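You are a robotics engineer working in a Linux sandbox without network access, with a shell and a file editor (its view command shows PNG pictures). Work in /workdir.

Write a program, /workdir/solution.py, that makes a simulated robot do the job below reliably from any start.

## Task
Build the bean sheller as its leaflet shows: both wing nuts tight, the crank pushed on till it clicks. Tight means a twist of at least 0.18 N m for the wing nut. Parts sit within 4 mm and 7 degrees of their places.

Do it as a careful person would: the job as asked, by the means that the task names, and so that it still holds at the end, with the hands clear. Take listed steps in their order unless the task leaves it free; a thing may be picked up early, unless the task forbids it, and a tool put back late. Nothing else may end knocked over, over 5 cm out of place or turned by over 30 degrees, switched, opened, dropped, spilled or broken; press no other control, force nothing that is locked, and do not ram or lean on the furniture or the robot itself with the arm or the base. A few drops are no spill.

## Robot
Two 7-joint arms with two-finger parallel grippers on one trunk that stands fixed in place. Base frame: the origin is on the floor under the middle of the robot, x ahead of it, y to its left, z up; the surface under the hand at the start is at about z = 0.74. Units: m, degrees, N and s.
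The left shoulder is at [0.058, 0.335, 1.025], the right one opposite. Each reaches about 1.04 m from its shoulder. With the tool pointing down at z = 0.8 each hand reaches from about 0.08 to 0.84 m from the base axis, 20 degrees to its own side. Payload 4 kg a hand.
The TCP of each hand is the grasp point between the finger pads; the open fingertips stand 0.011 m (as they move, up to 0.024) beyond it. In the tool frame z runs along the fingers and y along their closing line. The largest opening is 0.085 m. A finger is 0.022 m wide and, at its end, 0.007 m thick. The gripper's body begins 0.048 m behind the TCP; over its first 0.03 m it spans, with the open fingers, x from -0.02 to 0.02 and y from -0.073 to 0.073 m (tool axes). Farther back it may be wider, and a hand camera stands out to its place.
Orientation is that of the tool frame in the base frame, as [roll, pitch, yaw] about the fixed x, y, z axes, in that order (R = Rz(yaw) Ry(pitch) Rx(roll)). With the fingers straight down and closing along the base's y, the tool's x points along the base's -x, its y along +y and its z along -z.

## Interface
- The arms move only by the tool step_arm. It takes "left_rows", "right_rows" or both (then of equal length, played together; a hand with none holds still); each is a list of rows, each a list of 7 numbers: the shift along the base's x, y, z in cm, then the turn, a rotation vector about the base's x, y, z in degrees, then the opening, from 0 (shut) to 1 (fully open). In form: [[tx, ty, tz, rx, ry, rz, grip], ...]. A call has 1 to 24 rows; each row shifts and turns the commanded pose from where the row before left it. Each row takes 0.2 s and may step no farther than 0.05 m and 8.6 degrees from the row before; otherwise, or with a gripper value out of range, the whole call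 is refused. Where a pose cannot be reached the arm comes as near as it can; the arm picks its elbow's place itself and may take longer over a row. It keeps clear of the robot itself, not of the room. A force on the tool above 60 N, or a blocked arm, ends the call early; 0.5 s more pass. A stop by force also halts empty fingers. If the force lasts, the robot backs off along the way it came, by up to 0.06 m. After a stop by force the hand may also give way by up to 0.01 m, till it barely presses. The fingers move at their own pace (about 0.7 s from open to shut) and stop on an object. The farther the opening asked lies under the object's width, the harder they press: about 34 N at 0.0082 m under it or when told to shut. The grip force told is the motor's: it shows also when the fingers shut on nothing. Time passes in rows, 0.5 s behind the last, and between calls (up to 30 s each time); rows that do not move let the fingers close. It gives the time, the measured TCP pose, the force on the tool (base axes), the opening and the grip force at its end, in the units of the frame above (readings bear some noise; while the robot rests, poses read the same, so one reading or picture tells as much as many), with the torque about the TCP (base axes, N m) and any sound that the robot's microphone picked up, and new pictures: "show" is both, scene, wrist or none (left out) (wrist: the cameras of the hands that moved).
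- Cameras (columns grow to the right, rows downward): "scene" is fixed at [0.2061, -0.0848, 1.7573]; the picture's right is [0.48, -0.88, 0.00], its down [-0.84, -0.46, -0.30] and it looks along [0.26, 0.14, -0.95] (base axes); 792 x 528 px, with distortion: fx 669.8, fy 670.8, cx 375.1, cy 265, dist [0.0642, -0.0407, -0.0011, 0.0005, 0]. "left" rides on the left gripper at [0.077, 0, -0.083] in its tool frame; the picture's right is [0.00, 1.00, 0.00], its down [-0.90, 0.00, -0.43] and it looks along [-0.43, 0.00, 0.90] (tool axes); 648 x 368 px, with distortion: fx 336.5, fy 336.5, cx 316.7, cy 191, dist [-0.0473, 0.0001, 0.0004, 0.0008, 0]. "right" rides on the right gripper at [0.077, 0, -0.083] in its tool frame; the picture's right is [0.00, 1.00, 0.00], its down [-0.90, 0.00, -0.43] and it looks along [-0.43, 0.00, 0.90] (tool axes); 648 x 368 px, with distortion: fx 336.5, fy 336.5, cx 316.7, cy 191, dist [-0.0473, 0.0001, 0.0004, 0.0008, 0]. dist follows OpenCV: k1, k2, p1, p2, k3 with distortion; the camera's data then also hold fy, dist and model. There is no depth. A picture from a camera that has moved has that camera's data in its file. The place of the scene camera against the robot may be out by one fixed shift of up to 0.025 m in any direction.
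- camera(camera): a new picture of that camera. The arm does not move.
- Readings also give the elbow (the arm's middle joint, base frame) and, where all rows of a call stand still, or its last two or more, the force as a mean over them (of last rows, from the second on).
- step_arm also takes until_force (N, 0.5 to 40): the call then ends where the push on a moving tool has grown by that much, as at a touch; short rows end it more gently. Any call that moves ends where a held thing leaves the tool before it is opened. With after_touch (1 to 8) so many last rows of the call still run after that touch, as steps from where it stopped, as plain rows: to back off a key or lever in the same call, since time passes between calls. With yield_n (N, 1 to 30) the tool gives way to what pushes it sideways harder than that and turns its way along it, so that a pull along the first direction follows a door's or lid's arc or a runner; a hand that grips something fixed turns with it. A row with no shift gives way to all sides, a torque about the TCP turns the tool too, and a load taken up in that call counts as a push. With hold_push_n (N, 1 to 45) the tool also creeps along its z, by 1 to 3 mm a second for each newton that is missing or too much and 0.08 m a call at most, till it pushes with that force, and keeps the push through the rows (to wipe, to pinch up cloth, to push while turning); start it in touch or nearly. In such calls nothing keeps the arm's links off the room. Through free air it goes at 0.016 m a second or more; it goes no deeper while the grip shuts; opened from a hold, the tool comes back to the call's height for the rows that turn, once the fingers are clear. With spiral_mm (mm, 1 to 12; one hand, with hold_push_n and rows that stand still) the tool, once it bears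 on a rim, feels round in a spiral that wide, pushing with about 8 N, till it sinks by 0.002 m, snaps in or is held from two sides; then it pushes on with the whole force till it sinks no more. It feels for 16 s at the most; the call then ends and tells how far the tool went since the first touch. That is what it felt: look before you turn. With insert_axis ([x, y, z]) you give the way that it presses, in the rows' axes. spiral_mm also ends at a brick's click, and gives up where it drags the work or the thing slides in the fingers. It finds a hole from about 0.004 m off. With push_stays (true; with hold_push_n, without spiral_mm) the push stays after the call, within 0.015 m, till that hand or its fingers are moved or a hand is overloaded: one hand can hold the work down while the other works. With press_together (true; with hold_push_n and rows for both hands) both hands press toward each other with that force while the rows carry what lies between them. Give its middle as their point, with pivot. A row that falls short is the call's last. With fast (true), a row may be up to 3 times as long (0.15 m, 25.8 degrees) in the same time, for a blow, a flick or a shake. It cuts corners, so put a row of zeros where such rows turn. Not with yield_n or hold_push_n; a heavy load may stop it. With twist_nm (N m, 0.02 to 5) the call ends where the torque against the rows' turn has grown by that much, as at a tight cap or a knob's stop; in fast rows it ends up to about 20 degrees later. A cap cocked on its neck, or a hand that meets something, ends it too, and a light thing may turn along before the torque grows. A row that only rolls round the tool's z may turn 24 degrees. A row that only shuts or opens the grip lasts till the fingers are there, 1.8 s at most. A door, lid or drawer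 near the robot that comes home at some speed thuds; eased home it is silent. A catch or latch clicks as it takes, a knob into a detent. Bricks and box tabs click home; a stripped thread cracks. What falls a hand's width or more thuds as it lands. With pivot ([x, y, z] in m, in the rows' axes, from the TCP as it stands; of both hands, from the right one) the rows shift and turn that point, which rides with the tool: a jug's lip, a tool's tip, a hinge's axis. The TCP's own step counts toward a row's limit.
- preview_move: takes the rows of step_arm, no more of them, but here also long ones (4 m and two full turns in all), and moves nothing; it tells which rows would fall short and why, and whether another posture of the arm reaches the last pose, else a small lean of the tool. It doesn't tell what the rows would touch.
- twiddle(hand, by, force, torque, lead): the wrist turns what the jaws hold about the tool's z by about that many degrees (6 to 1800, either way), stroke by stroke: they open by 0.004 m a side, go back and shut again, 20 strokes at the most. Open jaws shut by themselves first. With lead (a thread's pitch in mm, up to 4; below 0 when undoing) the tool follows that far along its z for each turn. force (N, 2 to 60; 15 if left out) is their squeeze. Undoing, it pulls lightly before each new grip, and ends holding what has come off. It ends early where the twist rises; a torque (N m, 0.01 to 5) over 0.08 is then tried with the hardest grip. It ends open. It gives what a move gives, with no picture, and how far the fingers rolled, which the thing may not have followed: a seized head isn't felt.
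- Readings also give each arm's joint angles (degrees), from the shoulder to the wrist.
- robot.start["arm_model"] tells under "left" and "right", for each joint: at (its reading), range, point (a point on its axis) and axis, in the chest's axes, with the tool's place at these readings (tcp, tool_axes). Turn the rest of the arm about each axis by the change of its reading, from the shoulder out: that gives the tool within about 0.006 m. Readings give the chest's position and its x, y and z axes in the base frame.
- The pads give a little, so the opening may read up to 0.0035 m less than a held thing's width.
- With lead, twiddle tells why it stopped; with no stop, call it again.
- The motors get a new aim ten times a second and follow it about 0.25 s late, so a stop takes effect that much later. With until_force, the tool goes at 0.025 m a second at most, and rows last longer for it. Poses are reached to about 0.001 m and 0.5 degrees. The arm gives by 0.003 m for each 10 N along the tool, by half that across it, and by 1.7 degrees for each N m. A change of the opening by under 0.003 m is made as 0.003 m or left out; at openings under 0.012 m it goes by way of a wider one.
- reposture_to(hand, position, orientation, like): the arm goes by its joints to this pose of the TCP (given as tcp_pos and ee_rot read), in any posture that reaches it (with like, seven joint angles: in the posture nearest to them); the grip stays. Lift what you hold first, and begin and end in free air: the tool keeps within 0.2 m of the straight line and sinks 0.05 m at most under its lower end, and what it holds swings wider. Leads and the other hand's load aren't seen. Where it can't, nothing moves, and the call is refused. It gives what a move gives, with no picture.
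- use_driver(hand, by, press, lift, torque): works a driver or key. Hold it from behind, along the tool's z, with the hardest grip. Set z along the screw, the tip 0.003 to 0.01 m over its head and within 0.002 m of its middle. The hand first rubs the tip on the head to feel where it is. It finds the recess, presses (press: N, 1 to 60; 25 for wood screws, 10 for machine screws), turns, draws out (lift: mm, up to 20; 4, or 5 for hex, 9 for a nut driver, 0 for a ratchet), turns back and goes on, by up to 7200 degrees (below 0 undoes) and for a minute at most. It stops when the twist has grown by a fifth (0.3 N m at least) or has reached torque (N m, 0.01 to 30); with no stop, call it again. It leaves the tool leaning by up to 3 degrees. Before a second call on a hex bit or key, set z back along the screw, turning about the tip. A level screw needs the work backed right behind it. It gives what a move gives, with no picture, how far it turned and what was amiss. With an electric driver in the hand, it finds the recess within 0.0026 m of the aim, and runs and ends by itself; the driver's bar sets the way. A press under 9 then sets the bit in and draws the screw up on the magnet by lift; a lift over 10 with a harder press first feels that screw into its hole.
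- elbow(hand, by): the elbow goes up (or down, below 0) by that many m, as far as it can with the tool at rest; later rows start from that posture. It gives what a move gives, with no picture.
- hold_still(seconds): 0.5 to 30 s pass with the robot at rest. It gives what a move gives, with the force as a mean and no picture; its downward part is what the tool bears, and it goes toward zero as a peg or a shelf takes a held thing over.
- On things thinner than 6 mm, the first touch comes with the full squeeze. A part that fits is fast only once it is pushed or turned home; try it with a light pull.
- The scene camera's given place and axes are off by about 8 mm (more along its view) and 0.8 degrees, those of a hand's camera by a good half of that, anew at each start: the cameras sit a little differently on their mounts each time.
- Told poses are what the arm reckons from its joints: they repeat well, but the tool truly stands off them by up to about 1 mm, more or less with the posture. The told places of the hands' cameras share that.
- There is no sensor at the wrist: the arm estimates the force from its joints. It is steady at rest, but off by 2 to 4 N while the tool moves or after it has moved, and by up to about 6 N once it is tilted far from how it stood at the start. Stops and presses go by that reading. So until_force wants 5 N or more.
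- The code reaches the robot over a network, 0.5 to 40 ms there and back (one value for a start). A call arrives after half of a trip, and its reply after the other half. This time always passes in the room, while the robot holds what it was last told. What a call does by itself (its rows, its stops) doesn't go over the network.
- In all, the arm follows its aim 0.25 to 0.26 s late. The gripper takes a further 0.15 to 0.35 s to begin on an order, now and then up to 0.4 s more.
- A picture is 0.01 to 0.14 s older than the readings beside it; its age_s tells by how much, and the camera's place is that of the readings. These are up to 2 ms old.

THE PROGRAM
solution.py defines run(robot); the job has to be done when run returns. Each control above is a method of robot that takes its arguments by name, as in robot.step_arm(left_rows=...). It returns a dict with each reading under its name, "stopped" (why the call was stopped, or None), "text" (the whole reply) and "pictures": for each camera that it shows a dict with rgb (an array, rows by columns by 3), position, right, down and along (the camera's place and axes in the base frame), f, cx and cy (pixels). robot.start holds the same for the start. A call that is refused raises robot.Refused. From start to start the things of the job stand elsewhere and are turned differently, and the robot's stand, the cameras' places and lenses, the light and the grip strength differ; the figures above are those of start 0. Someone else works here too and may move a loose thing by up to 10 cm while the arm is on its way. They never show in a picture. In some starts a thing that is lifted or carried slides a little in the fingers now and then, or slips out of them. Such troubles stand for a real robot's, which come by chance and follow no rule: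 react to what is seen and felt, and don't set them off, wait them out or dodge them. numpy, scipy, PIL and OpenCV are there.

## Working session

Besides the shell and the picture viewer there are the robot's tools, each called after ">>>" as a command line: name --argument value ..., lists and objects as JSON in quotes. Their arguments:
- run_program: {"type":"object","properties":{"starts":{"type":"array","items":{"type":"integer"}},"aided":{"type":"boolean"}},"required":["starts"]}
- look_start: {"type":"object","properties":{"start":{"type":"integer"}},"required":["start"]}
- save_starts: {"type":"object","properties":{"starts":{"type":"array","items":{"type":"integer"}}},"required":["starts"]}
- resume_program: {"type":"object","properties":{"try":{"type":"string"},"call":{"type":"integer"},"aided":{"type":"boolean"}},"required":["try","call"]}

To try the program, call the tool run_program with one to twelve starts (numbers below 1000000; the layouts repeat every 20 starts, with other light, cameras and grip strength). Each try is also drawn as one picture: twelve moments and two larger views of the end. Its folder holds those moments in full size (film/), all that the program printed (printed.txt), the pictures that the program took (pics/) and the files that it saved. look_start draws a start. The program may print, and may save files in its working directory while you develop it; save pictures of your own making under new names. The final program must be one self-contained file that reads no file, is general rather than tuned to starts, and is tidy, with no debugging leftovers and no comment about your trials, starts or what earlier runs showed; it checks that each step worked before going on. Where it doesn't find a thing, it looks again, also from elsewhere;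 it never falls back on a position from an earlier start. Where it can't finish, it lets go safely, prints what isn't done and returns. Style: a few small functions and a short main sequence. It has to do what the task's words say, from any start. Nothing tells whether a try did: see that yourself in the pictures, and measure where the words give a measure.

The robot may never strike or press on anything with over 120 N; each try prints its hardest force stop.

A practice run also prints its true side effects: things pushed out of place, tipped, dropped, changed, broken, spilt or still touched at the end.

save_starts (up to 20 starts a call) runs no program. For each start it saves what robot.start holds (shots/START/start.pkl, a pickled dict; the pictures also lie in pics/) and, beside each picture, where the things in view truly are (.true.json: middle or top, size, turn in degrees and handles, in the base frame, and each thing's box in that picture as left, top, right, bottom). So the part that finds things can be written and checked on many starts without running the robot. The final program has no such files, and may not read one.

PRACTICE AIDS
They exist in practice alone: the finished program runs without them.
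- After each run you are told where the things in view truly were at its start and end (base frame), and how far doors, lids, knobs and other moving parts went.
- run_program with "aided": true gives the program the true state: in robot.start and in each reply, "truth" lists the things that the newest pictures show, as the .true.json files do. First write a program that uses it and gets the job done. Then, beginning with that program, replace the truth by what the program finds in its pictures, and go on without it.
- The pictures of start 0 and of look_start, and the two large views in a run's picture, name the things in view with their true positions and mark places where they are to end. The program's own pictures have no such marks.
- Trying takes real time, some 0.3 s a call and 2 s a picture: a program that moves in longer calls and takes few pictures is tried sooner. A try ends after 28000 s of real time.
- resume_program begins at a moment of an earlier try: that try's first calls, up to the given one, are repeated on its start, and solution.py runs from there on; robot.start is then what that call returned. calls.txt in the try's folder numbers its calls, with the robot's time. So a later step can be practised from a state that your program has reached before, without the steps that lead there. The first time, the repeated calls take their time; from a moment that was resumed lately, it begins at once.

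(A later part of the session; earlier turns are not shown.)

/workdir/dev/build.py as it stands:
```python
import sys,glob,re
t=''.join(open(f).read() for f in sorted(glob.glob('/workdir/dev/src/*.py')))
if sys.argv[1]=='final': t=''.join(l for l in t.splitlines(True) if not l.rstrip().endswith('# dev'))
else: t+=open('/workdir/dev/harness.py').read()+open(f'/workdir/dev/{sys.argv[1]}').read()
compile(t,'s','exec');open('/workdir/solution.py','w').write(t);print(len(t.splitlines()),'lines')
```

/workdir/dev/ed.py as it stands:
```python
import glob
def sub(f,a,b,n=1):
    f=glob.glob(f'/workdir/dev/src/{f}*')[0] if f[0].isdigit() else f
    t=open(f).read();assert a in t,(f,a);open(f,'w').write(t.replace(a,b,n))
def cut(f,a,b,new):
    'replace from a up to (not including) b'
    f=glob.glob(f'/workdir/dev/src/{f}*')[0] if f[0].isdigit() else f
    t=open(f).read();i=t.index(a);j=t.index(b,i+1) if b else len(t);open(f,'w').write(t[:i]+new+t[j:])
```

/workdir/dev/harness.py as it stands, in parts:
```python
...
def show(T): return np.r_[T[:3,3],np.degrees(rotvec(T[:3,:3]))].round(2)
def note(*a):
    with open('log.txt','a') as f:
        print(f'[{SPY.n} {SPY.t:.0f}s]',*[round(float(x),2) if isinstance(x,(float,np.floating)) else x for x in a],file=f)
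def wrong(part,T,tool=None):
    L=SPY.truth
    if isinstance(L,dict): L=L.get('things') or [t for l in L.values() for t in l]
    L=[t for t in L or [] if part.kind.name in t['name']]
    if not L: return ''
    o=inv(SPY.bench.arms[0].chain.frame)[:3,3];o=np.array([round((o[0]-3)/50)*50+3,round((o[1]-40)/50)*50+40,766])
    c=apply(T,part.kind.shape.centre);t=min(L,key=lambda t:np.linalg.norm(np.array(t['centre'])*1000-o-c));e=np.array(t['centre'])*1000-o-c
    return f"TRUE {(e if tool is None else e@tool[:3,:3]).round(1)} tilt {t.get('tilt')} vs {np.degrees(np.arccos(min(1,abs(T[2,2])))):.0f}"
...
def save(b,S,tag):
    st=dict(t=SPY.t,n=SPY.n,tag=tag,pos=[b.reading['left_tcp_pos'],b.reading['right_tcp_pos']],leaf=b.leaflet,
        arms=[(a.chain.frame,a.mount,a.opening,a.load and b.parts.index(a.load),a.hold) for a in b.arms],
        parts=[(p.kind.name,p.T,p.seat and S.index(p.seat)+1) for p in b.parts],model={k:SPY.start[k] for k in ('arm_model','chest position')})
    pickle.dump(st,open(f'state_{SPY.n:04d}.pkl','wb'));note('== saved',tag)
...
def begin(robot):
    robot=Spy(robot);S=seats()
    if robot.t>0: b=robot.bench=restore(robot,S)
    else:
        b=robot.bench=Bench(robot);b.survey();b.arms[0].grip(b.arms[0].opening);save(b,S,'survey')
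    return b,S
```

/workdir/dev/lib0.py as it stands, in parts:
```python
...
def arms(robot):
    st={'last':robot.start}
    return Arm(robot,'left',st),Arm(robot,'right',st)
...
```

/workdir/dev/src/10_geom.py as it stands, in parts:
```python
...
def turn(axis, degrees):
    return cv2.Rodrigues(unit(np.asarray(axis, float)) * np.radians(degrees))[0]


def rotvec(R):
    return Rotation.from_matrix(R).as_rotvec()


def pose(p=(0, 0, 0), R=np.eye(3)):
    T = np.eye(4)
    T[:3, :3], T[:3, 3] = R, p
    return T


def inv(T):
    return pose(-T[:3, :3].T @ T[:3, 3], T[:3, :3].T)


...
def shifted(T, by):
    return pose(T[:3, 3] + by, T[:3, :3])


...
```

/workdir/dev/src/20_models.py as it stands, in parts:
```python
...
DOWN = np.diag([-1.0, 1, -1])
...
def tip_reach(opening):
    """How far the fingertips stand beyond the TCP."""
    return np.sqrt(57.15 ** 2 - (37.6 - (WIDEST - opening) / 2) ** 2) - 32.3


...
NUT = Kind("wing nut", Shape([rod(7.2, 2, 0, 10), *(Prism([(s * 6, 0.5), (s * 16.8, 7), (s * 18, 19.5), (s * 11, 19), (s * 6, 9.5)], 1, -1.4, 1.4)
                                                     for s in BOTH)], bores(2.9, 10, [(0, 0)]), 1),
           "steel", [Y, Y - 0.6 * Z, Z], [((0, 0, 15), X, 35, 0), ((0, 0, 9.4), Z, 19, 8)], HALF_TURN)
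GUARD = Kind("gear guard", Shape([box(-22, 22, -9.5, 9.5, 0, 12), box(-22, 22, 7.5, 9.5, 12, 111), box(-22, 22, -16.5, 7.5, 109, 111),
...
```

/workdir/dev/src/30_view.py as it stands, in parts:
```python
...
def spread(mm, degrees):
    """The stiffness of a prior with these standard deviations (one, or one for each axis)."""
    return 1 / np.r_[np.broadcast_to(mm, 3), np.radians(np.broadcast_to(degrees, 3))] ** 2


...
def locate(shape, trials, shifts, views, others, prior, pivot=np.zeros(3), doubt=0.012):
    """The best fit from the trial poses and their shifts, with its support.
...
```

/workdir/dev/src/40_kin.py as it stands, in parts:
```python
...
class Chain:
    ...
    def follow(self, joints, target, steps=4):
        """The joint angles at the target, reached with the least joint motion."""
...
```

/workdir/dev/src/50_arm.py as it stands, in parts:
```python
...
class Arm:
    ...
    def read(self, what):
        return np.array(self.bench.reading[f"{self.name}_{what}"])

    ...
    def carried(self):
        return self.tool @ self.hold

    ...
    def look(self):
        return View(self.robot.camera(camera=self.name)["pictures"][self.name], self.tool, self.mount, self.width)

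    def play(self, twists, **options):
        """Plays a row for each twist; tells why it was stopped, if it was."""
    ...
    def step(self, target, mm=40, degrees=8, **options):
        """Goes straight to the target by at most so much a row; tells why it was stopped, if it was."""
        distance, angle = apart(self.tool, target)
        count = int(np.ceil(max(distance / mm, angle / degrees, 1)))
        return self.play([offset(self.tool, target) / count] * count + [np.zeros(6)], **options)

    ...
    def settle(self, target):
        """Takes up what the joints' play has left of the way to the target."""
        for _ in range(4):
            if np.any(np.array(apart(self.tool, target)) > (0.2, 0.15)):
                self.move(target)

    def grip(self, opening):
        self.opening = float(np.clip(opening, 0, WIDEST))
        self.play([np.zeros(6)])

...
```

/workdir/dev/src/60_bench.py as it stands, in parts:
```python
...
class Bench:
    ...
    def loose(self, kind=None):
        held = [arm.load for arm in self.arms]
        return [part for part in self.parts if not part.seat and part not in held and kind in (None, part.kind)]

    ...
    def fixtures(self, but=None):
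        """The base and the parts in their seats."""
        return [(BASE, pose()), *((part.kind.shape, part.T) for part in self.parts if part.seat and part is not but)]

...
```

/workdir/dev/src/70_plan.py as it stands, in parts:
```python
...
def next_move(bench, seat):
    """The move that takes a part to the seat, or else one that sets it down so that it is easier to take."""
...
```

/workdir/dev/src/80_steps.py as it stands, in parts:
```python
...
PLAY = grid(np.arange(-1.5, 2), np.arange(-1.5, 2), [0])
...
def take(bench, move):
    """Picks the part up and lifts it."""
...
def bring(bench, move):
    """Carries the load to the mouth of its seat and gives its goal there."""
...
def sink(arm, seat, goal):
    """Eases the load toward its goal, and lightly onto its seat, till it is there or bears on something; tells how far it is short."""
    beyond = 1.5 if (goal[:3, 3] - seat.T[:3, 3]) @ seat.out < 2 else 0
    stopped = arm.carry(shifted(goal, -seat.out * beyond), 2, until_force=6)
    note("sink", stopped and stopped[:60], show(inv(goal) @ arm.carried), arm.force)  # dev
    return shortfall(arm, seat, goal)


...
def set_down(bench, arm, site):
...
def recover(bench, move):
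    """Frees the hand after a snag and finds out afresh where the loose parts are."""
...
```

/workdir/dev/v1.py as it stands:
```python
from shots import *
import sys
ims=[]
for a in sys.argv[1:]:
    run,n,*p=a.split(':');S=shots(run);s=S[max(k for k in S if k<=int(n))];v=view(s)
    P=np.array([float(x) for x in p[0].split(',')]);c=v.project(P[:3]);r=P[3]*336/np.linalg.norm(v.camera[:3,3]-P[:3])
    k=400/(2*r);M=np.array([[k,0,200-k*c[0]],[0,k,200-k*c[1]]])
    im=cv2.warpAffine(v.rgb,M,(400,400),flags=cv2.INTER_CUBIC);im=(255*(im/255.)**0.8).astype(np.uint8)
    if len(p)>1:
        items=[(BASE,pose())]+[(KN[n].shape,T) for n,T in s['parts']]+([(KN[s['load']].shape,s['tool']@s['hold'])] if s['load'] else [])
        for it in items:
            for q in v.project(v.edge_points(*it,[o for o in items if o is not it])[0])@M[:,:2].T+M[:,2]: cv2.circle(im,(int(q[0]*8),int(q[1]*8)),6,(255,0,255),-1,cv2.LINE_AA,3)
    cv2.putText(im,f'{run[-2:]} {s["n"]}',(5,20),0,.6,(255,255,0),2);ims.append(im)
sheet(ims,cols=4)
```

```bash
cd /workdir/dev; cat > e7.py <<'EOF'
def run(robot):
    b,S=begin(robot)
    seat=S[15]
    try:
        for _ in range(5):
            move = next_move(b, seat)
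            note("move", seat.kind.name, move.arm.name, round(move.cost, 1), show(move.start.tool), show(move.end.tool), bool(move.seat))
            try:
                take(b,move)
                if move.seat: break
                set_down(b,move.arm,move.end)
                b.arms[0].grip(b.arms[0].opening);save(b,S,'nut upright')
            except Snag as e:
                note('SNAG',e);recover(b,move)
        arm=move.arm
        goal=bring(b,move)
        arm.look();arm.grip(arm.opening);save(b,S,'nut over stud')
        note('joints',arm.joints)
        sink(arm,seat,goal);arm.look()
        for k in range(2):
            st=arm.play([np.r_[0,0,0,0,0,-np.radians(15)]]*4+[np.zeros(6)],hold_push_n=5,twist_nm=0.25)
            note('turned',st,show(inv(goal)@arm.carried),arm.force,arm.read('wrist_torque'),arm.joints);arm.look()
    except Snag as e: print('snag',e);note('SNAG',e)
EOF
python3 build.py e7.py
```

```text
1586 lines
```

>>> resume_program --try "012_start36" --call 578 --aided true

```text
start 36: the program ran to its end; ended at 1401 s after 94 calls; force stops 0; side effects: none; picture: runs/013_start36/film.png
truly, at the start (base frame, m): side frame middle [0.623, 0.28, 0.811], turned -90.0 degrees; brass bearing middle [0.613, -0.038, 0.76], turned -45.0 degrees; white bearing middle [0.7, -0.144, 0.755], turned -42.0 degrees; black bearing middle [0.702, -0.271, 0.752], turned -107.0 degrees; red buffer middle [0.621, -0.251, 0.76], turned -58.0 degrees; side frame middle [0.623, 0.34, 0.811], turned -90.0 degrees; brass bearing middle [0.695, -0.205, 0.748], turned 0.0 degrees; white bearing middle [0.634, -0.106, 0.767], turned -91.0 degrees; black bearing middle [0.587, -0.205, 0.764], turned -26.0 degrees; red buffer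 middle [0.576, -0.275, 0.76], turned -90.0 degrees; black roller middle [0.527, 0.397, 0.772], turned 0.0 degrees; white roller middle [0.457, 0.386, 0.772], turned 0.0 degrees; feed chute middle [0.626, 0.437, 0.786], turned 11.0 degrees; gear guard middle [0.706, 0.387, 0.795], turned 13.0 degrees; top plate middle [0.383, 0.385, 0.765], turned -90.0 degrees; pod pan middle [0.379, 0.185, 0.765], turned 10.0 degrees
truly, at the end (base frame, m): side frame middle [0.554, 0.027, 0.825], turned 90.0 degrees; side frame middle [0.553, 0.153, 0.825], turned 90.0 degrees; white bearing middle [0.554, 0.153, 0.837], turned -90.0 degrees; black roller middle [0.553, 0.104, 0.822], turned 0.0 degrees; white roller middle [0.554, 0.092, 0.853], turned 0.0 degrees; feed chute middle [0.505, 0.089, 0.8], turned -90.0 degrees; gear guard middle [0.706, 0.387, 0.795], turned 13.0 degrees; top plate middle [0.553, 0.089, 0.888], turned 90.0 degrees; pod pan middle [0.618, 0.091, 0.779], turned 90.0 degrees; wing nut middle [0.389, -0.056, 0.759], turned -16.0 degrees; wing nut middle [0.573, 0.152, 0.908], turned 22.0 degrees; sheller crank middle [0.408, -0.125, 0.762], turned -180.0 degrees; sheller base middle [0.567, 0.11, 0.829], turned -90.0 degrees; plywood work board middle [0.508, 0.105, 0.757], turned -90.0 degrees; sheller leaflet middle [0.813, 0.115, 0.873], turned -85.0 degrees
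snag the wing nut has left the fingers
```

```bash
cd /workdir; cat runs/013_start36/log.txt; tail -14 runs/013_start36/texts.txt | cut -c1-600; tail -3 runs/013_start36/calls.txt; ls runs/013_start36
```

```text
[578 1149s] restored /workdir/runs/012_start36/state_0578.pkl
[578 1149s] move wing nut left 14.0 [-111.74 -378.2     9.36   73.77  117.45  -30.73] [-171.97  -11.97   11.57 -140.78  -58.31  -58.31] False
[581 1160s] before grasp [ 1.55  1.14 -0.03  5.2   3.46  3.63] 0.08 
[581 1160s] SNAG the wing nut is not where it was
[593 1217s] move wing nut right 13.6 [-111.74 -378.2     9.36   73.77  117.45  -30.73] [-176.93    0.     11.57  166.3    -0.     68.88] False
[596 1225s] before grasp [ 1.41  1.52 -0.04  4.69  3.23  3.35] 0.08 TRUE [1.3 0.4 0.6] tilt 90 vs 90
[596 1225s] SNAG the wing nut is not where it was
[607 1266s] move wing nut right 13.6 [-111.74 -378.2     9.36   73.77  117.45  -30.73] [-176.93    0.     11.57  166.3    -0.     68.88] False
[610 1275s] before grasp [ 0.99  1.64 -0.05  3.32  2.3   2.31] 0.09 TRUE [1.4 0.2 0.6] tilt 90 vs 90
[610 1275s] SNAG the wing nut is not where it was
[621 1316s] move wing nut right 13.6 [-111.74 -378.2     9.36   73.77  117.45  -30.73] [-176.93    0.     11.57  166.3    -0.     68.88] False
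[624 1325s] before grasp [ 1.25  1.73 -0.06  3.51  2.41  2.47] 0.11 TRUE [1.2 0.1 0.6] tilt 90 vs 90
[631 1334s] gripped 35.6 32.9 [2.61 2.59 3.3 ] [ 0.15  1.15 -0.74 -0.37 -0.37 -0.37]
[633 1336s] in hand [-0.27 -0.32  0.03  0.62  1.05  0.25] 0.21 35.6 TRUE [-1.  -0.3  0.7] tilt 90 vs 90
[639 1352s] set down stopped in row 19 (right hand): the force on the tool change [ 0.43 -0.49  0.81 -0.13 -0.    0.04] [ 0.4 -0.7  1.4]
[643 1356s] lies [ 0.    1.21  0.04 -0.   -0.02 -1.81] 0.14 TRUE [  -4.  -147.2   -2.8] tilt 90 vs 0
[644 1357s] == saved nut upright
[644 1357s] move wing nut left 2.4 [-160.01    1.21   15.48 -179.97    2.84   -0.02] [  20.     62.    155.44  127.28 -127.28    0.  ] True
[648 1370s] before grasp [ 0.38 -0.7  -0.02 -0.13 -0.14  2.1 ] 0.13 TRUE [  -4.3 -146.5   -2.8] tilt 90 vs 0
[655 1379s] gripped 35.3 33.5 [ 0.5  0.1 -0.9] [-0.7   0.01  0.16  0.28 -0.16  0.3 ]
[657 1381s] in hand [ 0.2   0.1  -0.33  0.23 -1.56 -0.26] 0.23 35.3 TRUE [ -4.9 146.5  28. ] tilt 90 vs 2
[661 1390s] in hand [ 0.22 -0.16 -0.29 -0.2  -0.44  0.05] 0.21 35.3 TRUE [202.4 182.7 183.5] tilt 90 vs 0
[661 1390s] base seen [ 0.37 -0.3   0.3  -0.02  0.1   0.01] 0.58
[669 1397s] == saved nut over stud
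[669 1397s] joints [ 26.1  36.1  14.5  76.5 -11.1  68.2  80.1]
[670 1399s] sink stopped in row 8 (left hand): the force on the tool changed  [ 0.04 -0.16  6.43 -0.39 -0.14 -0.11] [ 0.9 -0.3  1.1]
[672 1401s] SNAG the wing nut has left the fingers
659 reposture_to left {} |  [0.5732, 0.1535, 0.9801] [0.2, -0.1, -0.2] [-0.07, -0.25, -0.23] 0.0353 34.0
660 step_arm left {} | left joints allow a turn about the tool's z of: [140.0, -290.0] [0.5717, 0.1531, 0.9551] [0.0, 0.1, -0.4] [-0.18, -0.21, 0.0] 0.0353 34.0
661 camera left {} | taken None None None None None
662 step_arm left {'until_force': 8} | left joints allow a turn about the tool's z of: [140.0, -290.0] [0.5729, 0.1529, 0.942] [0.9, 0.4, 0.3] [-0.34, 0.0, -0.04] 0.0353 33.8
663 step_arm left {} | left joints allow a turn about the tool's z of: [140.0, -290.0] [0.5728, 0.153, 0.938] [0.0, 0.9, -0.4] [-0.28, -0.03, -0.01] 0.0353 33.1
664 step_arm left {} | left joints allow a turn about the tool's z of: [140.0, -290.0] [0.5727, 0.1532, 0.9381] [0.3, 0.6, -0.3] [-0.26, 0.01, -0.05] 0.0353 33.4
665 step_arm left {} | left joints allow a turn about the tool's z of: [140.0, -290.0] [0.5728, 0.153, 0.9381] [0.7, 0.7, -0.6] [-0.26, 0.09, -0.18] 0.0353 33.5
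666 step_arm left {} | left joints allow a turn about the tool's z of: [140.0, -290.0] [0.5731, 0.1532, 0.9373] [0.9, 0.5, -0.6] [-0.32, 0.01, -0.25] 0.0353 33.3
667 step_arm left {} | left joints allow a turn about the tool's z of: [140.0, -290.0] [0.5719, 0.1534, 0.9385] [-0.1, 0.9, -0.9] [-0.34, -0.12, -0.38] 0.0353 33.6
668 camera left {} | taken None None None None None
669 step_arm left {} | left joints allow a turn about the tool's z of: [140.0, -290.0] [0.572, 0.1534, 0.9384] [-0.2, 1.1, -0.9] [-0.36, -0.12, -0.37] 0.0353 33.4
670 step_arm left {'until_force': 6} | left joints allow a turn about the tool's z of: [140.0, -290.0] / stopped in row 8 (left hand): the force on the tool changed by as much as was asked; the commanded pose now lies on the row's line, as far along as the tool got [0.5727, 0.1532, 0.9278] [0.9, -0.3, 1.1] [-0.12, 0.02, -0.15] 0.0349 32.1
671 camera left {} | taken None None None None None
672 step_arm left {'hold_push_n': 5, 'twist_nm': 0.25} | left joints allow a turn about the tool's z of: [110.0, -320.0] / stopped in row 3 (left hand): the held thing left the tool; the commanded pose is now the measured one [0.5752, 0.1539, 0.9261] [-0.3, 1.2, -1.2] [-0.35, -0.16, -0.11] 0.0263 0.2
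669 1399.2 s step_arm
670 1399.2 s camera
671 1400.8 s step_arm
calls.txt
film
film.png
log.txt
pics
printed.txt
shots.pkl
solution.py
state_0644.pkl
state_0669.pkl
texts.txt
```

```bash
cd /workdir/dev; python3 v1.py 013_start36:581:-111.7,-378,-5,30 013_start36:596:-111.7,-378,-5,30 013_start36:596:-111.7,-378,-5,30:m 013_start36:648:-160,1,-5,30 013_start36:648:-160,1,-5,30:m 013_start36:668:20,62,145,35 013_start36:668:20,62,145,35:m 013_start36:671:20,62,145,35 013_start36:633:-111.7,-378,20,35 013_start36:633:-111.7,-378,20,35:m 013_start36:643:-160,1,-5,30 013_start36:643:-160,1,-5,30:m
```

```text
(no output)
```

View /workdir/pics/a.png

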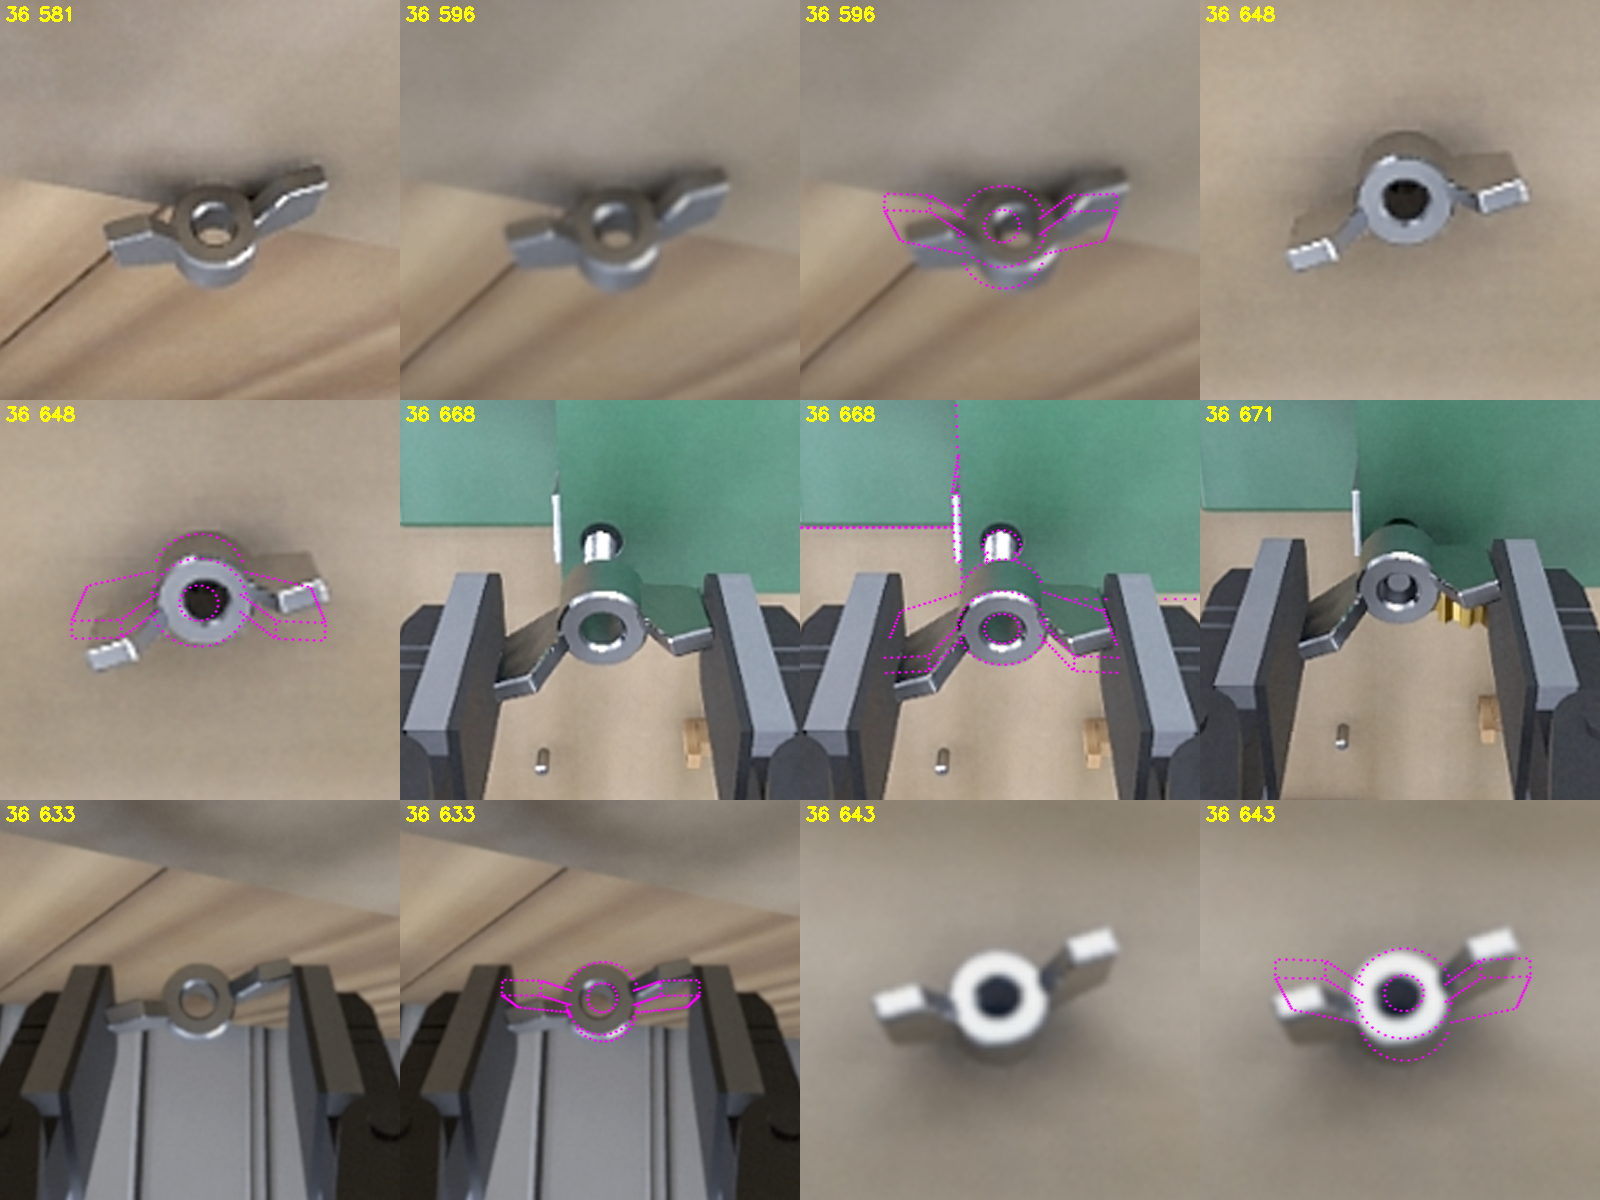

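```bash
cd /workdir/dev; grep -n " 139[5-9]" ../runs/013_start36/calls.txt; python3 - <<'EOF'
from ed import *
sub('20','''"steel", [Y, Y - 0.6 * Z, Z], [''','''"steel", [Y, Y - 0.3 * X, Y + 0.3 * X, Y - 0.6 * Z, Z], [''')
EOF
cat > e7.py <<'EOF'
def roll(arm,deg,dz=0,per=22.5,**o):
    n=int(np.ceil(abs(deg)/per));ax=arm.tool[:3,2]
    return arm.play([np.r_[0,0,-dz/n,ax*np.radians(deg/n)]]*n+[np.zeros(6)],**o)
def run(robot):
    b,S=begin(robot)
    seat=S[15];arm=b.arms[0]
    try:
        goal=seat.T@pose(R=arm.carried[:3,:3]);goal=pose(seat.T[:3,3],arm.carried[:3,:3])
        sink(arm,seat,goal);part=arm.load;part.T=arm.carried;arm.load=None
        arm.grip(50);arm.move(shifted(arm.tool,Z*12));v=arm.look()
        T,seen=locate(NUT.shape,[part.T@pose(R=turn(Z,a)) for a in range(0,180,10)],PLAY,[v],b.fixtures(),spread(1,(0.3,0.3,10)),doubt=0)
        note('nut',show(T),seen,wrong(part,T));part.T=T
        tool=pose(T[:3,3]+Z*(11.5+tip_reach(3)),T[:3,:3]@DOWN)
        opts=[tool@pose(R=turn(Z,a)) for a in (0,180)]
        for o in opts: note(show(o),arm.chain.follow(arm.joints,o))
        tool=min(opts,key=lambda o:arm.chain.follow(arm.joints,o,12)[6])
        d=np.degrees(rotvec(inv(arm.tool)[:3,:3]@tool[:3,:3])[2]);roll(arm,d)
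        arm.move(tool);arm.settle(tool);note('at',arm.joints);arm.grip(12);arm.look();arm.grip(0);arm.look();arm.grip(0);save(b,S,'flat grip')
        for k in range(6):
            st=roll(arm,15)
            note('turned',st,show(inv(tool)@arm.tool),arm.force,arm.read('wrist_torque'),arm.width,arm.joints)
        arm.look();note(wrong(part,T))
        st=roll(arm,90,twist_nm=0.4)
        note('turned',st,show(inv(tool)@arm.tool),arm.force,arm.read('wrist_torque'),arm.width,arm.joints)
        arm.look();note(wrong(part,T))
    except Snag as e: print('snag',e);note('SNAG',e)
EOF
python3 build.py e7.py
```

```text
665:665 1395.3 s step_arm
666:666 1396.2 s step_arm
667:667 1396.2 s camera
668:668 1397.0 s step_arm
669:669 1399.2 s step_arm
670:670 1399.2 s camera
1589 lines
```

>>> resume_program --try "013_start36" --call 668 --aided true

```text
start 36: the program ran to its end; ended at 1419 s after 24 calls; force stops 0; side effects: bs nut1 is still touched; picture: runs/014_start36/film.png
truly, at the start (base frame, m): side frame middle [0.623, 0.28, 0.811], turned -90.0 degrees; brass bearing middle [0.613, -0.038, 0.76], turned -45.0 degrees; white bearing middle [0.7, -0.144, 0.755], turned -42.0 degrees; black bearing middle [0.702, -0.271, 0.752], turned -107.0 degrees; red buffer middle [0.621, -0.251, 0.76], turned -58.0 degrees; side frame middle [0.623, 0.34, 0.811], turned -90.0 degrees; brass bearing middle [0.695, -0.205, 0.748], turned 0.0 degrees; white bearing middle [0.634, -0.106, 0.767], turned -91.0 degrees; black bearing middle [0.587, -0.205, 0.764], turned -26.0 degrees; red buffer middle [0.576, -0.275, 0.76], turned -90.0 degrees; black roller middle [0.527, 0.397, 0.772], turned 0.0 degrees; white roller middle [0.457, 0.386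, 0.772], turned 0.0 degrees; feed chute middle [0.626, 0.437, 0.786], turned 11.0 degrees; gear guard middle [0.706, 0.387, 0.795], turned 13.0 degrees; top plate middle [0.383, 0.385, 0.765], turned -90.0 degrees; pod pan middle [0.379, 0.185, 0.765], turned 10.0 degrees
truly, at the end (base frame, m): side frame middle [0.554, 0.027, 0.825], turned 90.0 degrees; side frame middle [0.553, 0.153, 0.825], turned 90.0 degrees; white bearing middle [0.554, 0.153, 0.837], turned -90.0 degrees; black roller middle [0.553, 0.104, 0.822], turned 0.0 degrees; white roller middle [0.554, 0.092, 0.853], turned 0.0 degrees; feed chute middle [0.505, 0.089, 0.8], turned -90.0 degrees; gear guard middle [0.706, 0.387, 0.795], turned 13.0 degrees; top plate middle [0.553, 0.089, 0.888], turned 90.0 degrees; pod pan middle [0.618, 0.091, 0.779], turned 90.0 degrees; wing nut middle [0.389, -0.056, 0.759], turned -16.0 degrees; wing nut middle [0.573, 0.152, 0.907], turned -160.0 degrees; sheller crank middle [0.408, -0.125, 0.762], turned -180.0 degrees; sheller base middle [0.567, 0.11, 0.829], turned -90.0 degrees; plywood work board middle [0.508, 0.105, 0.757], turned -90.0 degrees; sheller leaflet middle [0.813, 0.115, 0.873], turned -85.0 degrees
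```

```bash
cd /workdir; cat runs/014_start36/log.txt; cat runs/014_start36/texts.txt | sed 's/left joints allow a turn about the tool.s z of//' | cut -c1-400
```

```text
[669 1397s] restored /workdir/runs/013_start36/state_0669.pkl
[670 1400s] sink stopped in row 9 (left hand): the force on the tool changed  [ 0.37 -0.33  7.22  0.   -0.   -0.1 ] [0.4 1.  0.4]
[673 1402s] nut [ 20.45  61.4  133.04   0.13   0.02  20.28] 0.35 TRUE [-0.5  0.6 -0.8] tilt 0 vs 0
[673 1402s] [  20.45   61.4   169.29   31.68 -177.17   -0.21] [ 18.68  36.78  -0.82  75.03   0.63  68.29 140.25]
[673 1402s] [  20.45   61.4   169.29 -177.06  -31.66    0.03] [ 41.99  41.15  42.88  76.23 -27.75  73.25 -18.55]
[679 1409s] at [ 51.5  50.   67.9  76.5 -45.5  82.5  -6.5]
[684 1412s] == saved flat grip
[685 1413s] turned None [ 0.16 -0.44 -0.17 -0.22 -0.09 14.99] [-0.1  1.2 -1.3] [-0.01 -0.08 -0.15] 4.0 [ 47.8  45.5  57.1  76.5 -37.8  77.8   3.6]
[686 1414s] turned None [ 0.13 -0.34 -0.07  0.09 -0.   29.79] [-0.2  0.5 -0.2] [ 0.02 -0.06 -0.02] 4.0 [ 43.1  41.8  45.3  76.2 -29.3  74.   12.4]
[687 1415s] turned None [ 0.13 -0.34 -0.07 -0.09 -0.03 44.79] [-0.1  0.3 -0.6] [-0.11 -0.04 -0.07] 4.0 [ 37.5  39.2  33.9  76.  -21.8  71.3  22. ]
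[688 1416s] turned None [ 0.09 -0.25 -0.07  0.11  0.09 59.89] [0.1 1.3 0.1] [-0.11 -0.1  -0.12] 4.0 [ 31.4  37.5  22.   75.7 -13.9  69.5  31. ]
[689 1417s] turned None [ 0.06 -0.15 -0.07  0.17 -0.09 74.99] [-1.2  0.5  0.7] [-0.15 -0.16 -0.2 ] 4.0 [24.8 36.8 10.  75.3 -6.1 68.6 40.3]
[690 1418s] turned None [ 0.06 -0.15 -0.07  0.13 -0.28 90.19] [1.7 0.3 0.1] [-0.13  0.21 -0.06] 4.0 [18.3 36.9 -1.7 74.8  1.4 68.6 49.9]
[691 1418s] TRUE [-0.5  0.6 -0.8] tilt 0 vs 0
[692 1419s] turned None [   0.07   -0.47   -0.17   -0.02    0.41 -179.71] [-1.6 -0.  -0.9] [-0.21  0.    0.  ] 4.0 [-11.1  54.7 -69.9  73.4  50.6  84.5 106.3]
[693 1419s] TRUE [-0.5  0.6 -1.8] tilt 0 vs 0
670 step_arm left {'until_force': 6} | : [140.0, -290.0] / stopped in row 9 (left hand): the force on the tool changed by as much as was asked; the commanded pose now lies on the row's line, as far along as the tool got [0.5727, 0.153, 0.9283] [0.4, 1.0, 0.4] [-0.38, -0.15, -0.08] 0.0349 33.1
671 step_arm left {} | : [140.0, -290.0] [0.5727, 0.153, 0.9283] [0.0, 1.0, 0.4] [-0.35, -0.12, -0.05] 0.05 0.0
672 step_arm left {} | : [140.0, -290.0] [0.5725, 0.153, 0.9403] [0.2, 0.1, -1.1] [-0.01, -0.02, -0.16] 0.05 0.0
673 camera left {} | taken None None None None None
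674 step_arm left {} | : [250.0, -180.0] [0.5721, 0.1531, 0.94] [-0.1, 0.5, -0.3] [-0.19, -0.07, -0.17] 0.05 0.1
675 step_arm left {} | : [250.0, -180.0] [0.573, 0.1513, 0.9357] [0.4, 1.7, -0.3] [-0.42, 0.14, -0.07] 0.05 0.1
676 step_arm left {} | : [250.0, -180.0] [0.573, 0.1513, 0.9356] [0.3, 1.7, -0.4] [-0.42, 0.13, -0.06] 0.05 0.1
677 step_arm left {} | : [250.0, -180.0] [0.573, 0.1513, 0.9357] [0.0, 0.9, -0.5] [-0.22, 0.08, -0.05] 0.05 0.0
678 step_arm left {} | : [250.0, -180.0] [0.572, 0.1513, 0.9359] [-0.1, 1.0, -0.8] [-0.23, -0.07, -0.14] 0.05 0.1
679 step_arm left {} | : [250.0, -180.0] [0.5729, 0.1515, 0.9359] [0.2, 1.3, -0.8] [-0.27, -0.02, -0.17] 0.05 0.0
680 step_arm left {} | : [250.0, -180.0] [0.5729, 0.1515, 0.9359] [0.2, 1.0, -0.6] [-0.23, -0.02, -0.17] 0.0119 0.1
681 camera left {} | taken None None None None None
682 step_arm left {} | : [250.0, -180.0] [0.5728, 0.1518, 0.9359] [-0.1, 1.7, -0.4] [-0.18, 0.02, -0.15] 0.004 39.5
683 camera left {} | taken None None None None None
684 step_arm left {} | : [250.0, -180.0] [0.5728, 0.1518, 0.9359] [-0.4, 1.9, -0.5] [-0.16, -0.01, -0.16] 0.004 39.0
685 step_arm left {} | : [240.0, -190.0] [0.5728, 0.1518, 0.9359] [-0.1, 1.2, -1.3] [-0.01, -0.08, -0.15] 0.004 39.2
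686 step_arm left {} | : [220.0, -210.0] [0.5728, 0.1517, 0.9358] [-0.2, 0.5, -0.2] [0.02, -0.06, -0.02] 0.004 39.4
687 step_arm left {} | : [210.0, -220.0] [0.5728, 0.1517, 0.9358] [-0.1, 0.3, -0.6] [-0.11, -0.04, -0.07] 0.004 38.7
688 step_arm left {} | : [190.0, -240.0] [0.5728, 0.1516, 0.9358] [0.1, 1.3, 0.1] [-0.11, -0.1, -0.12] 0.004 38.8
689 step_arm left {} | : [180.0, -250.0] [0.5728, 0.1515, 0.9358] [-1.2, 0.5, 0.7] [-0.15, -0.16, -0.2] 0.004 39.2
690 step_arm left {} | : [160.0, -260.0] [0.5728, 0.1515, 0.9358] [1.7, 0.3, 0.1] [-0.13, 0.21, -0.06] 0.004 38.8
691 camera left {} | taken None None None None None
692 step_arm left {'twist_nm': 0.4} | : [80.0, -350.0] [0.5727, 0.1518, 0.9359] [-1.6, 0.0, -0.9] [-0.21, 0.0, 0.0] 0.004 39.0
693 camera left {} | taken None None None None None
```

```bash
cd /workdir/dev; grep -n " 141[1-3]" ../runs/014_start36/calls.txt; cat > e7.py <<'EOF'
def roll(arm,deg,dz=0,per=22.5,**o):
    n=int(np.ceil(abs(deg)/per));ax=arm.tool[:3,2]
    return arm.play([np.r_[0,0,-dz/n,ax*np.radians(deg/n)]]*n+[np.zeros(6)],**o)
def run(robot):
    b,S=begin(robot)
    seat=S[15];arm=b.arms[0];part=min(b.loose(NUT),key=lambda p:-p.T[2,3]);T=part.T
    tool=arm.tool
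    try:
        for k in range(16):
            st=roll(arm,180,0.5,15,twist_nm=0.3)
            note('turned',st,show(inv(tool)@arm.tool),arm.force,arm.read('wrist_torque'),arm.width,arm.joints)
            if st:
                arm.look();note(wrong(part,T))
                arm.grip(0);save(b,S,'tight?')
                for j in range(5):
                    st=roll(arm,3)
                    note('more',st,show(inv(tool)@arm.tool),arm.force,arm.read('wrist_torque'),arm.width)
                break
            arm.grip(46);arm.look();note(wrong(part,T))
            roll(arm,-180);tool=shifted(tool,-Z*0.5);arm.step(tool);arm.grip(0);save(b,S,f'stroke {k}')
    except Snag as e: print('snag',e);note('SNAG',e)
EOF
python3 build.py e7.py
```

```text
681:681 1411.3 s step_arm
682:682 1411.3 s camera
683:683 1412.1 s step_arm
684:684 1413.0 s step_arm
685:685 1413.9 s step_arm
1584 lines
```

>>> resume_program --try "014_start36" --call 683 --aided true

```text
start 36: the program ran to its end; ended at 1546 s after 80 calls; force stops 0; side effects: bs nut1 is still touched; picture: runs/015_start36/film.png
truly, at the start (base frame, m): side frame middle [0.623, 0.28, 0.811], turned -90.0 degrees; brass bearing middle [0.613, -0.038, 0.76], turned -45.0 degrees; white bearing middle [0.7, -0.144, 0.755], turned -42.0 degrees; black bearing middle [0.702, -0.271, 0.752], turned -107.0 degrees; red buffer middle [0.621, -0.251, 0.76], turned -58.0 degrees; side frame middle [0.623, 0.34, 0.811], turned -90.0 degrees; brass bearing middle [0.695, -0.205, 0.748], turned 0.0 degrees; white bearing middle [0.634, -0.106, 0.767], turned -91.0 degrees; black bearing middle [0.587, -0.205, 0.764], turned -26.0 degrees; red buffer middle [0.576, -0.275, 0.76], turned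 -90.0 degrees; black roller middle [0.527, 0.397, 0.772], turned 0.0 degrees; white roller middle [0.457, 0.386, 0.772], turned 0.0 degrees; feed chute middle [0.626, 0.437, 0.786], turned 11.0 degrees; gear guard middle [0.706, 0.387, 0.795], turned 13.0 degrees; top plate middle [0.383, 0.385, 0.765], turned -90.0 degrees; pod pan middle [0.379, 0.185, 0.765], turned 10.0 degrees
truly, at the end (base frame, m): side frame middle [0.554, 0.028, 0.825], turned 90.0 degrees; brass bearing middle [0.553, 0.154, 0.814], turned -90.0 degrees; white bearing middle [0.554, 0.028, 0.837], turned -90.0 degrees; black bearing middle [0.554, 0.028, 0.865], turned -89.0 degrees; side frame middle [0.553, 0.153, 0.825], turned 90.0 degrees; brass bearing middle [0.554, 0.028, 0.814], turned -90.0 degrees; white bearing middle [0.554, 0.153, 0.837], turned -90.0 degrees; black bearing middle [0.554, 0.153, 0.865], turned 90.0 degrees; black roller middle [0.554, 0.105, 0.822], turned 0.0 degrees; white roller middle [0.554, 0.093, 0.853], turned 0.0 degrees; feed chute middle [0.505, 0.09, 0.8], turned -90.0 degrees; gear guard middle [0.706, 0.387, 0.795], turned 13.0 degrees; top plate middle [0.553, 0.09, 0.888], turned 90.0 degrees; pod pan middle [0.618, 0.092, 0.779], turned 90.0 degrees; wing nut middle [0.389, -0.056, 0.759], turned -16.0 degrees; wing nut middle [0.573, 0.153, 0.902], turned -18.0 degrees
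```

```bash
cd /workdir; cat runs/015_start36/log.txt; cat runs/015_start36/texts.txt | sed 's/left joints allow a turn about the tool.s z of//' | cut -c1-300 | tail -12
```

```text
[684 1412s] restored /workdir/runs/014_start36/state_0684.pkl
[685 1416s] turned None [  -0.13    0.06   -0.     -0.32    0.62 -179.4 ] [-1.8 -0.8 -1.2] [-0.16 -0.1  -0.23] 4.0 [-10.9  54.7 -70.   73.4  50.8  84.7 106.2]
[687 1417s] TRUE [-0.5  0.6 -1.8] tilt 0 vs 0
[690 1422s] == saved stroke 0
[691 1426s] turned None [  -0.84   -0.31    0.1     0.47   -0.31 -179.8 ] [-4.1  -1.71 -0.3 ] [-0.46  0.04 -0.07] 4.0 [-11.4  54.9 -70.2  73.6  50.5  84.3 106.1]
[693 1428s] TRUE [-0.5  0.6 -1.8] tilt 0 vs 0
[696 1433s] == saved stroke 1
[697 1437s] turned None [  -0.63   -0.02   -0.1    -0.16   -0.16 -179.8 ] [-4.1  -2.41 -0.7 ] [-0.06  0.    0.12] 4.0 [-11.4  54.9 -70.5  73.9  50.9  84.2 105.6]
[699 1439s] TRUE [-0.5  0.6 -2.8] tilt 0 vs 0
[702 1444s] == saved stroke 2
[703 1449s] turned None [ -0.37  -0.14   0.5    0.78   0.16 179.9 ] [ 0.4 -0.4  0.2] [-0.1   0.08 -0.14] 4.0 [-11.4  54.7 -70.2  74.3  51.1  83.8 105.1]
[705 1450s] TRUE [-0.5  0.6 -2.8] tilt 0 vs 0
[708 1456s] == saved stroke 3
[709 1459s] turned None [   0.05   -0.41    0.6     0.31   -0.63 -179.5 ] [-2.5 -1.   0.3] [-0.22 -0.17 -0.08] 4.0 [-11.8  55.3 -70.9  73.8  51.1  84.2 106.1]
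[711 1460s] TRUE [-0.5  0.6 -3.8] tilt 0 vs 0
[714 1466s] == saved stroke 4
[715 1469s] turned None [  -0.35    0.08   -0.3    -0.32    0.31 -179.8 ] [-5.6  -1.01  0.1 ] [-0.21 -0.19 -0.11] 4.0 [-11.3  55.4 -71.   73.7  51.8  84.8 105.3]
[717 1471s] TRUE [-0.5  0.6 -3.8] tilt 0 vs 0
[720 1476s] == saved stroke 5
[721 1480s] turned None [   0.42   -0.27    0.2    -0.16   -0.   -179.7 ] [ 3.1 -0.5 -0.8] [-0.07 -0.17  0.  ] 4.0 [-11.6  55.7 -71.6  73.8  52.1  84.8 105.3]
[723 1482s] TRUE [-0.5  0.6 -4.8] tilt 0 vs 0
[726 1487s] == saved stroke 6
[727 1490s] turned None [  -0.56   -0.21    0.6    -0.     -0.47 -179.3 ] [-3.  -1.5  0.1] [-0.12 -0.02  0.04] 4.0 [-11.8  55.6 -71.4  74.1  51.8  84.4 105.7]
[729 1492s] TRUE [-0.5  0.6 -4.8] tilt 0 vs 0
[732 1498s] == saved stroke 7
[733 1501s] turned None [   0.35   -0.08    0.1    -1.1    -0.16 -179.4 ] [ 1.4 -1.9 -0.7] [-0.23 -0.25 -0.06] 4.0 [-11.7  55.5 -71.5  74.7  52.5  84.2 105. ]
[735 1502s] TRUE [-0.5  0.6 -5.8] tilt 0 vs 0
[738 1508s] == saved stroke 8
[739 1511s] turned None [  -0.13    0.06    0.3    -0.16    0.31 -179.5 ] [-4.9  -1.71  0.2 ] [-0.1  -0.06  0.01] 4.0 [-11.4  55.9 -71.5  74.   52.3  84.8 105.2]
[741 1513s] TRUE [-0.5  1.6 -5.8] tilt 0 vs 0
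[744 1518s] == saved stroke 9
[745 1521s] turned None [   0.05   -0.41    0.1    -0.16   -0.63 -179.4 ] [-3.  -2.  -0.4] [-0.24  0.03 -0.11] 4.0 [-12.   55.9 -71.8  74.4  52.2  84.3 105.3]
[747 1524s] TRUE [-0.5  1.6 -6.8] tilt 0 vs 0
[750 1529s] == saved stroke 10
[751 1533s] turned None [   0.36   -0.4    -0.2    -0.63   -0.47 -179.9 ] [-0.3  0.6 -0. ] [-0.4   0.29 -0.15] 4.0 [-11.9  55.7 -71.6  74.6  52.4  84.1 104.6]
[753 1534s] TRUE [-0.5  1.6 -6.8] tilt 0 vs 0
[756 1539s] == saved stroke 11
[757 1541s] turned stopped in row 4 (left hand): the torque grew by the amount asked; the commanded pose is now the measured one [-0.18 -0.39 -0.5   0.12  0.06 25.6 ] [ 0.6  0.8 -1. ] [-0.08 -0.03 -0.54] 4.0 [ 43.6  42.4  46.1  76.7 -30.   73.5   8.6]
[758 1541s] TRUE [-0.5  1.6 -6.8] tilt 0 vs 0
[759 1541s] == saved tight?
[760 1542s] more None [-0.18 -0.39 -0.5   0.12  0.07 27.6 ] [ 1.6 -0.5 -0.3] [ 0.04 -0.17  0.04] 4.0
[761 1543s] more None [-0.18 -0.39 -0.5   0.15 -0.01 30.6 ] [-0.4  0.2  1. ] [-0.07  0.    0.1 ] 4.0
[762 1544s] more None [-0.18 -0.39 -0.5   0.13  0.11 33.6 ] [ 2.2  0.8 -0.8] [-0.1   0.11  0.26] 4.0
[763 1545s] more None [-0.18 -0.39 -0.5   0.13  0.13 36.5 ] [ 0.5  0.7 -0.4] [-0.28 -0.24  0.46] 4.3
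[764 1546s] more None [-0.18 -0.39 -0.5   0.13  0.15 39.5 ] [ 1.6  1.2 -0.2] [-0.34 -0.18  0.44] 4.3
753 camera left {} | taken None None None None None
754 step_arm left {} | : [250.0, -180.0] [0.5737, 0.152, 0.9301] [1.6, -0.1, -0.5] [0.03, 0.1, -0.13] 0.0461 0.1
755 step_arm left {} | : [250.0, -180.0] [0.5727, 0.1522, 0.9304] [0.8, 1.5, -0.5] [-0.17, -0.03, -0.16] 0.0461 0.1
756 step_arm left {} | : [250.0, -180.0] [0.5726, 0.1521, 0.9303] [1.6, 1.4, -0.2] [-0.18, 0.02, -0.15] 0.004 39.5
757 step_arm left {'twist_nm': 0.3} | : [230.0, -200.0] / stopped in row 4 (left hand): the torque grew by the amount asked; the commanded pose is now the measured one [0.5726, 0.1521, 0.9303] [0.6, 0.8, -1.0] [-0.08, -0.03, -0.54] 0.004 39.2
758 camera left {} | taken None None None None None
759 step_arm left {} | : [230.0, -200.0] [0.5726, 0.1521, 0.9303] [0.8, 0.9, -1.4] [-0.05, -0.25, -0.46] 0.004 39.5
760 step_arm left {} | : [220.0, -210.0] [0.5726, 0.1521, 0.9303] [1.6, -0.5, -0.3] [0.04, -0.17, 0.04] 0.004 39.3
761 step_arm left {} | : [220.0, -210.0] [0.5726, 0.1521, 0.9303] [-0.4, 0.2, 1.0] [-0.07, 0.0, 0.1] 0.004 39.5
762 step_arm left {} | : [220.0, -210.0] [0.5726, 0.1521, 0.9303] [2.2, 0.8, -0.8] [-0.1, 0.11, 0.26] 0.004 39.4
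763 step_arm left {} | : [210.0, -220.0] [0.5726, 0.1521, 0.9303] [0.5, 0.7, -0.4] [-0.28, -0.24, 0.46] 0.0043 39.9
764 step_arm left {} | : [210.0, -220.0] [0.5726, 0.1521, 0.9303] [1.6, 1.2, -0.2] [-0.34, -0.18, 0.44] 0.0043 39.4
```

```bash
cd /workdir/dev; grep -n " 153[89]\| 154[01]" ../runs/015_start36/calls.txt; cat > e7.py <<'EOF'
def roll(arm,deg,dz=0,per=22.5,**o):
    n=int(np.ceil(abs(deg)/per));ax=arm.tool[:3,2]
    return arm.play([np.r_[0,0,-dz/n,ax*np.radians(deg/n)]]*n+[np.zeros(6)],**o)
def run(robot):
    b,S=begin(robot)
    seat=S[15];arm=b.arms[0];part=min(b.loose(NUT),key=lambda p:-p.T[2,3]);T=part.T
    tool=arm.tool
    for j in range(45):
        st=roll(arm,3)
        note('more',st,show(inv(tool)@arm.tool)[5],arm.read('wrist_torque')[2],arm.width,arm.read('grip_force'),[k for k in b.reading if 'sound' in k],'crack' in b.reading['text'])
        if 'crack' in b.reading['text'] or arm.read('wrist_torque')[2]>2: break
    arm.grip(46)
EOF
python3 build.py e7.py
```

```text
755:755 1539.4 s step_arm
756:756 1540.6 s step_arm
757:757 1540.6 s camera
758:758 1541.3 s step_arm
1575 lines
```

>>> resume_program --try "015_start36" --call 755 --aided true

```text
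start 36: the program ran to its end; ended at 1582 s after 46 calls; force stops 0; side effects: none; picture: runs/016_start36/film.png
truly, at the start (base frame, m): side frame middle [0.623, 0.28, 0.811], turned -90.0 degrees; brass bearing middle [0.613, -0.038, 0.76], turned -45.0 degrees; white bearing middle [0.7, -0.144, 0.755], turned -42.0 degrees; black bearing middle [0.702, -0.271, 0.752], turned -107.0 degrees; red buffer middle [0.621, -0.251, 0.76], turned -58.0 degrees; side frame middle [0.623, 0.34, 0.811], turned -90.0 degrees; brass bearing middle [0.695, -0.205, 0.748], turned 0.0 degrees; white bearing middle [0.634, -0.106, 0.767], turned -91.0 degrees; black bearing middle [0.587, -0.205, 0.764], turned -26.0 degrees; red buffer middle [0.576, -0.275, 0.76], turned -90.0 degrees; black roller middle [0.527, 0.397, 0.772], turned 0.0 degrees; white roller middle [0.457, 0.386, 0.772], turned 0.0 degrees; feed chute middle [0.626, 0.437, 0.786], turned 11.0 degrees; gear guard middle [0.706, 0.387, 0.795], turned 13.0 degrees; top plate middle [0.383, 0.385, 0.765], turned -90.0 degrees; pod pan middle [0.379, 0.185, 0.765], turned 10.0 degrees
truly, at the end (base frame, m): side frame middle [0.554, 0.028, 0.825], turned 89.0 degrees; brass bearing middle [0.553, 0.154, 0.814], turned -90.0 degrees; white bearing middle [0.553, 0.028, 0.837], turned -91.0 degrees; side frame middle [0.553, 0.153, 0.825], turned 90.0 degrees; brass bearing middle [0.554, 0.028, 0.814], turned -90.0 degrees; white bearing middle [0.554, 0.153, 0.837], turned -90.0 degrees; black bearing middle [0.554, 0.153, 0.865], turned 90.0 degrees; black roller middle [0.553, 0.105, 0.822], turned 0.0 degrees; white roller middle [0.554, 0.093, 0.853], turned 0.0 degrees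; feed chute middle [0.505, 0.09, 0.8], turned -90.0 degrees; gear guard middle [0.706, 0.387, 0.795], turned 13.0 degrees; top plate middle [0.553, 0.09, 0.888], turned 90.0 degrees; pod pan middle [0.618, 0.091, 0.779], turned 90.0 degrees; wing nut middle [0.389, -0.056, 0.759], turned -16.0 degrees; wing nut middle [0.574, 0.153, 0.902], turned -84.0 degrees; sheller crank middle [0.408, -0.125, 0.762], turned -180.0 degrees
```

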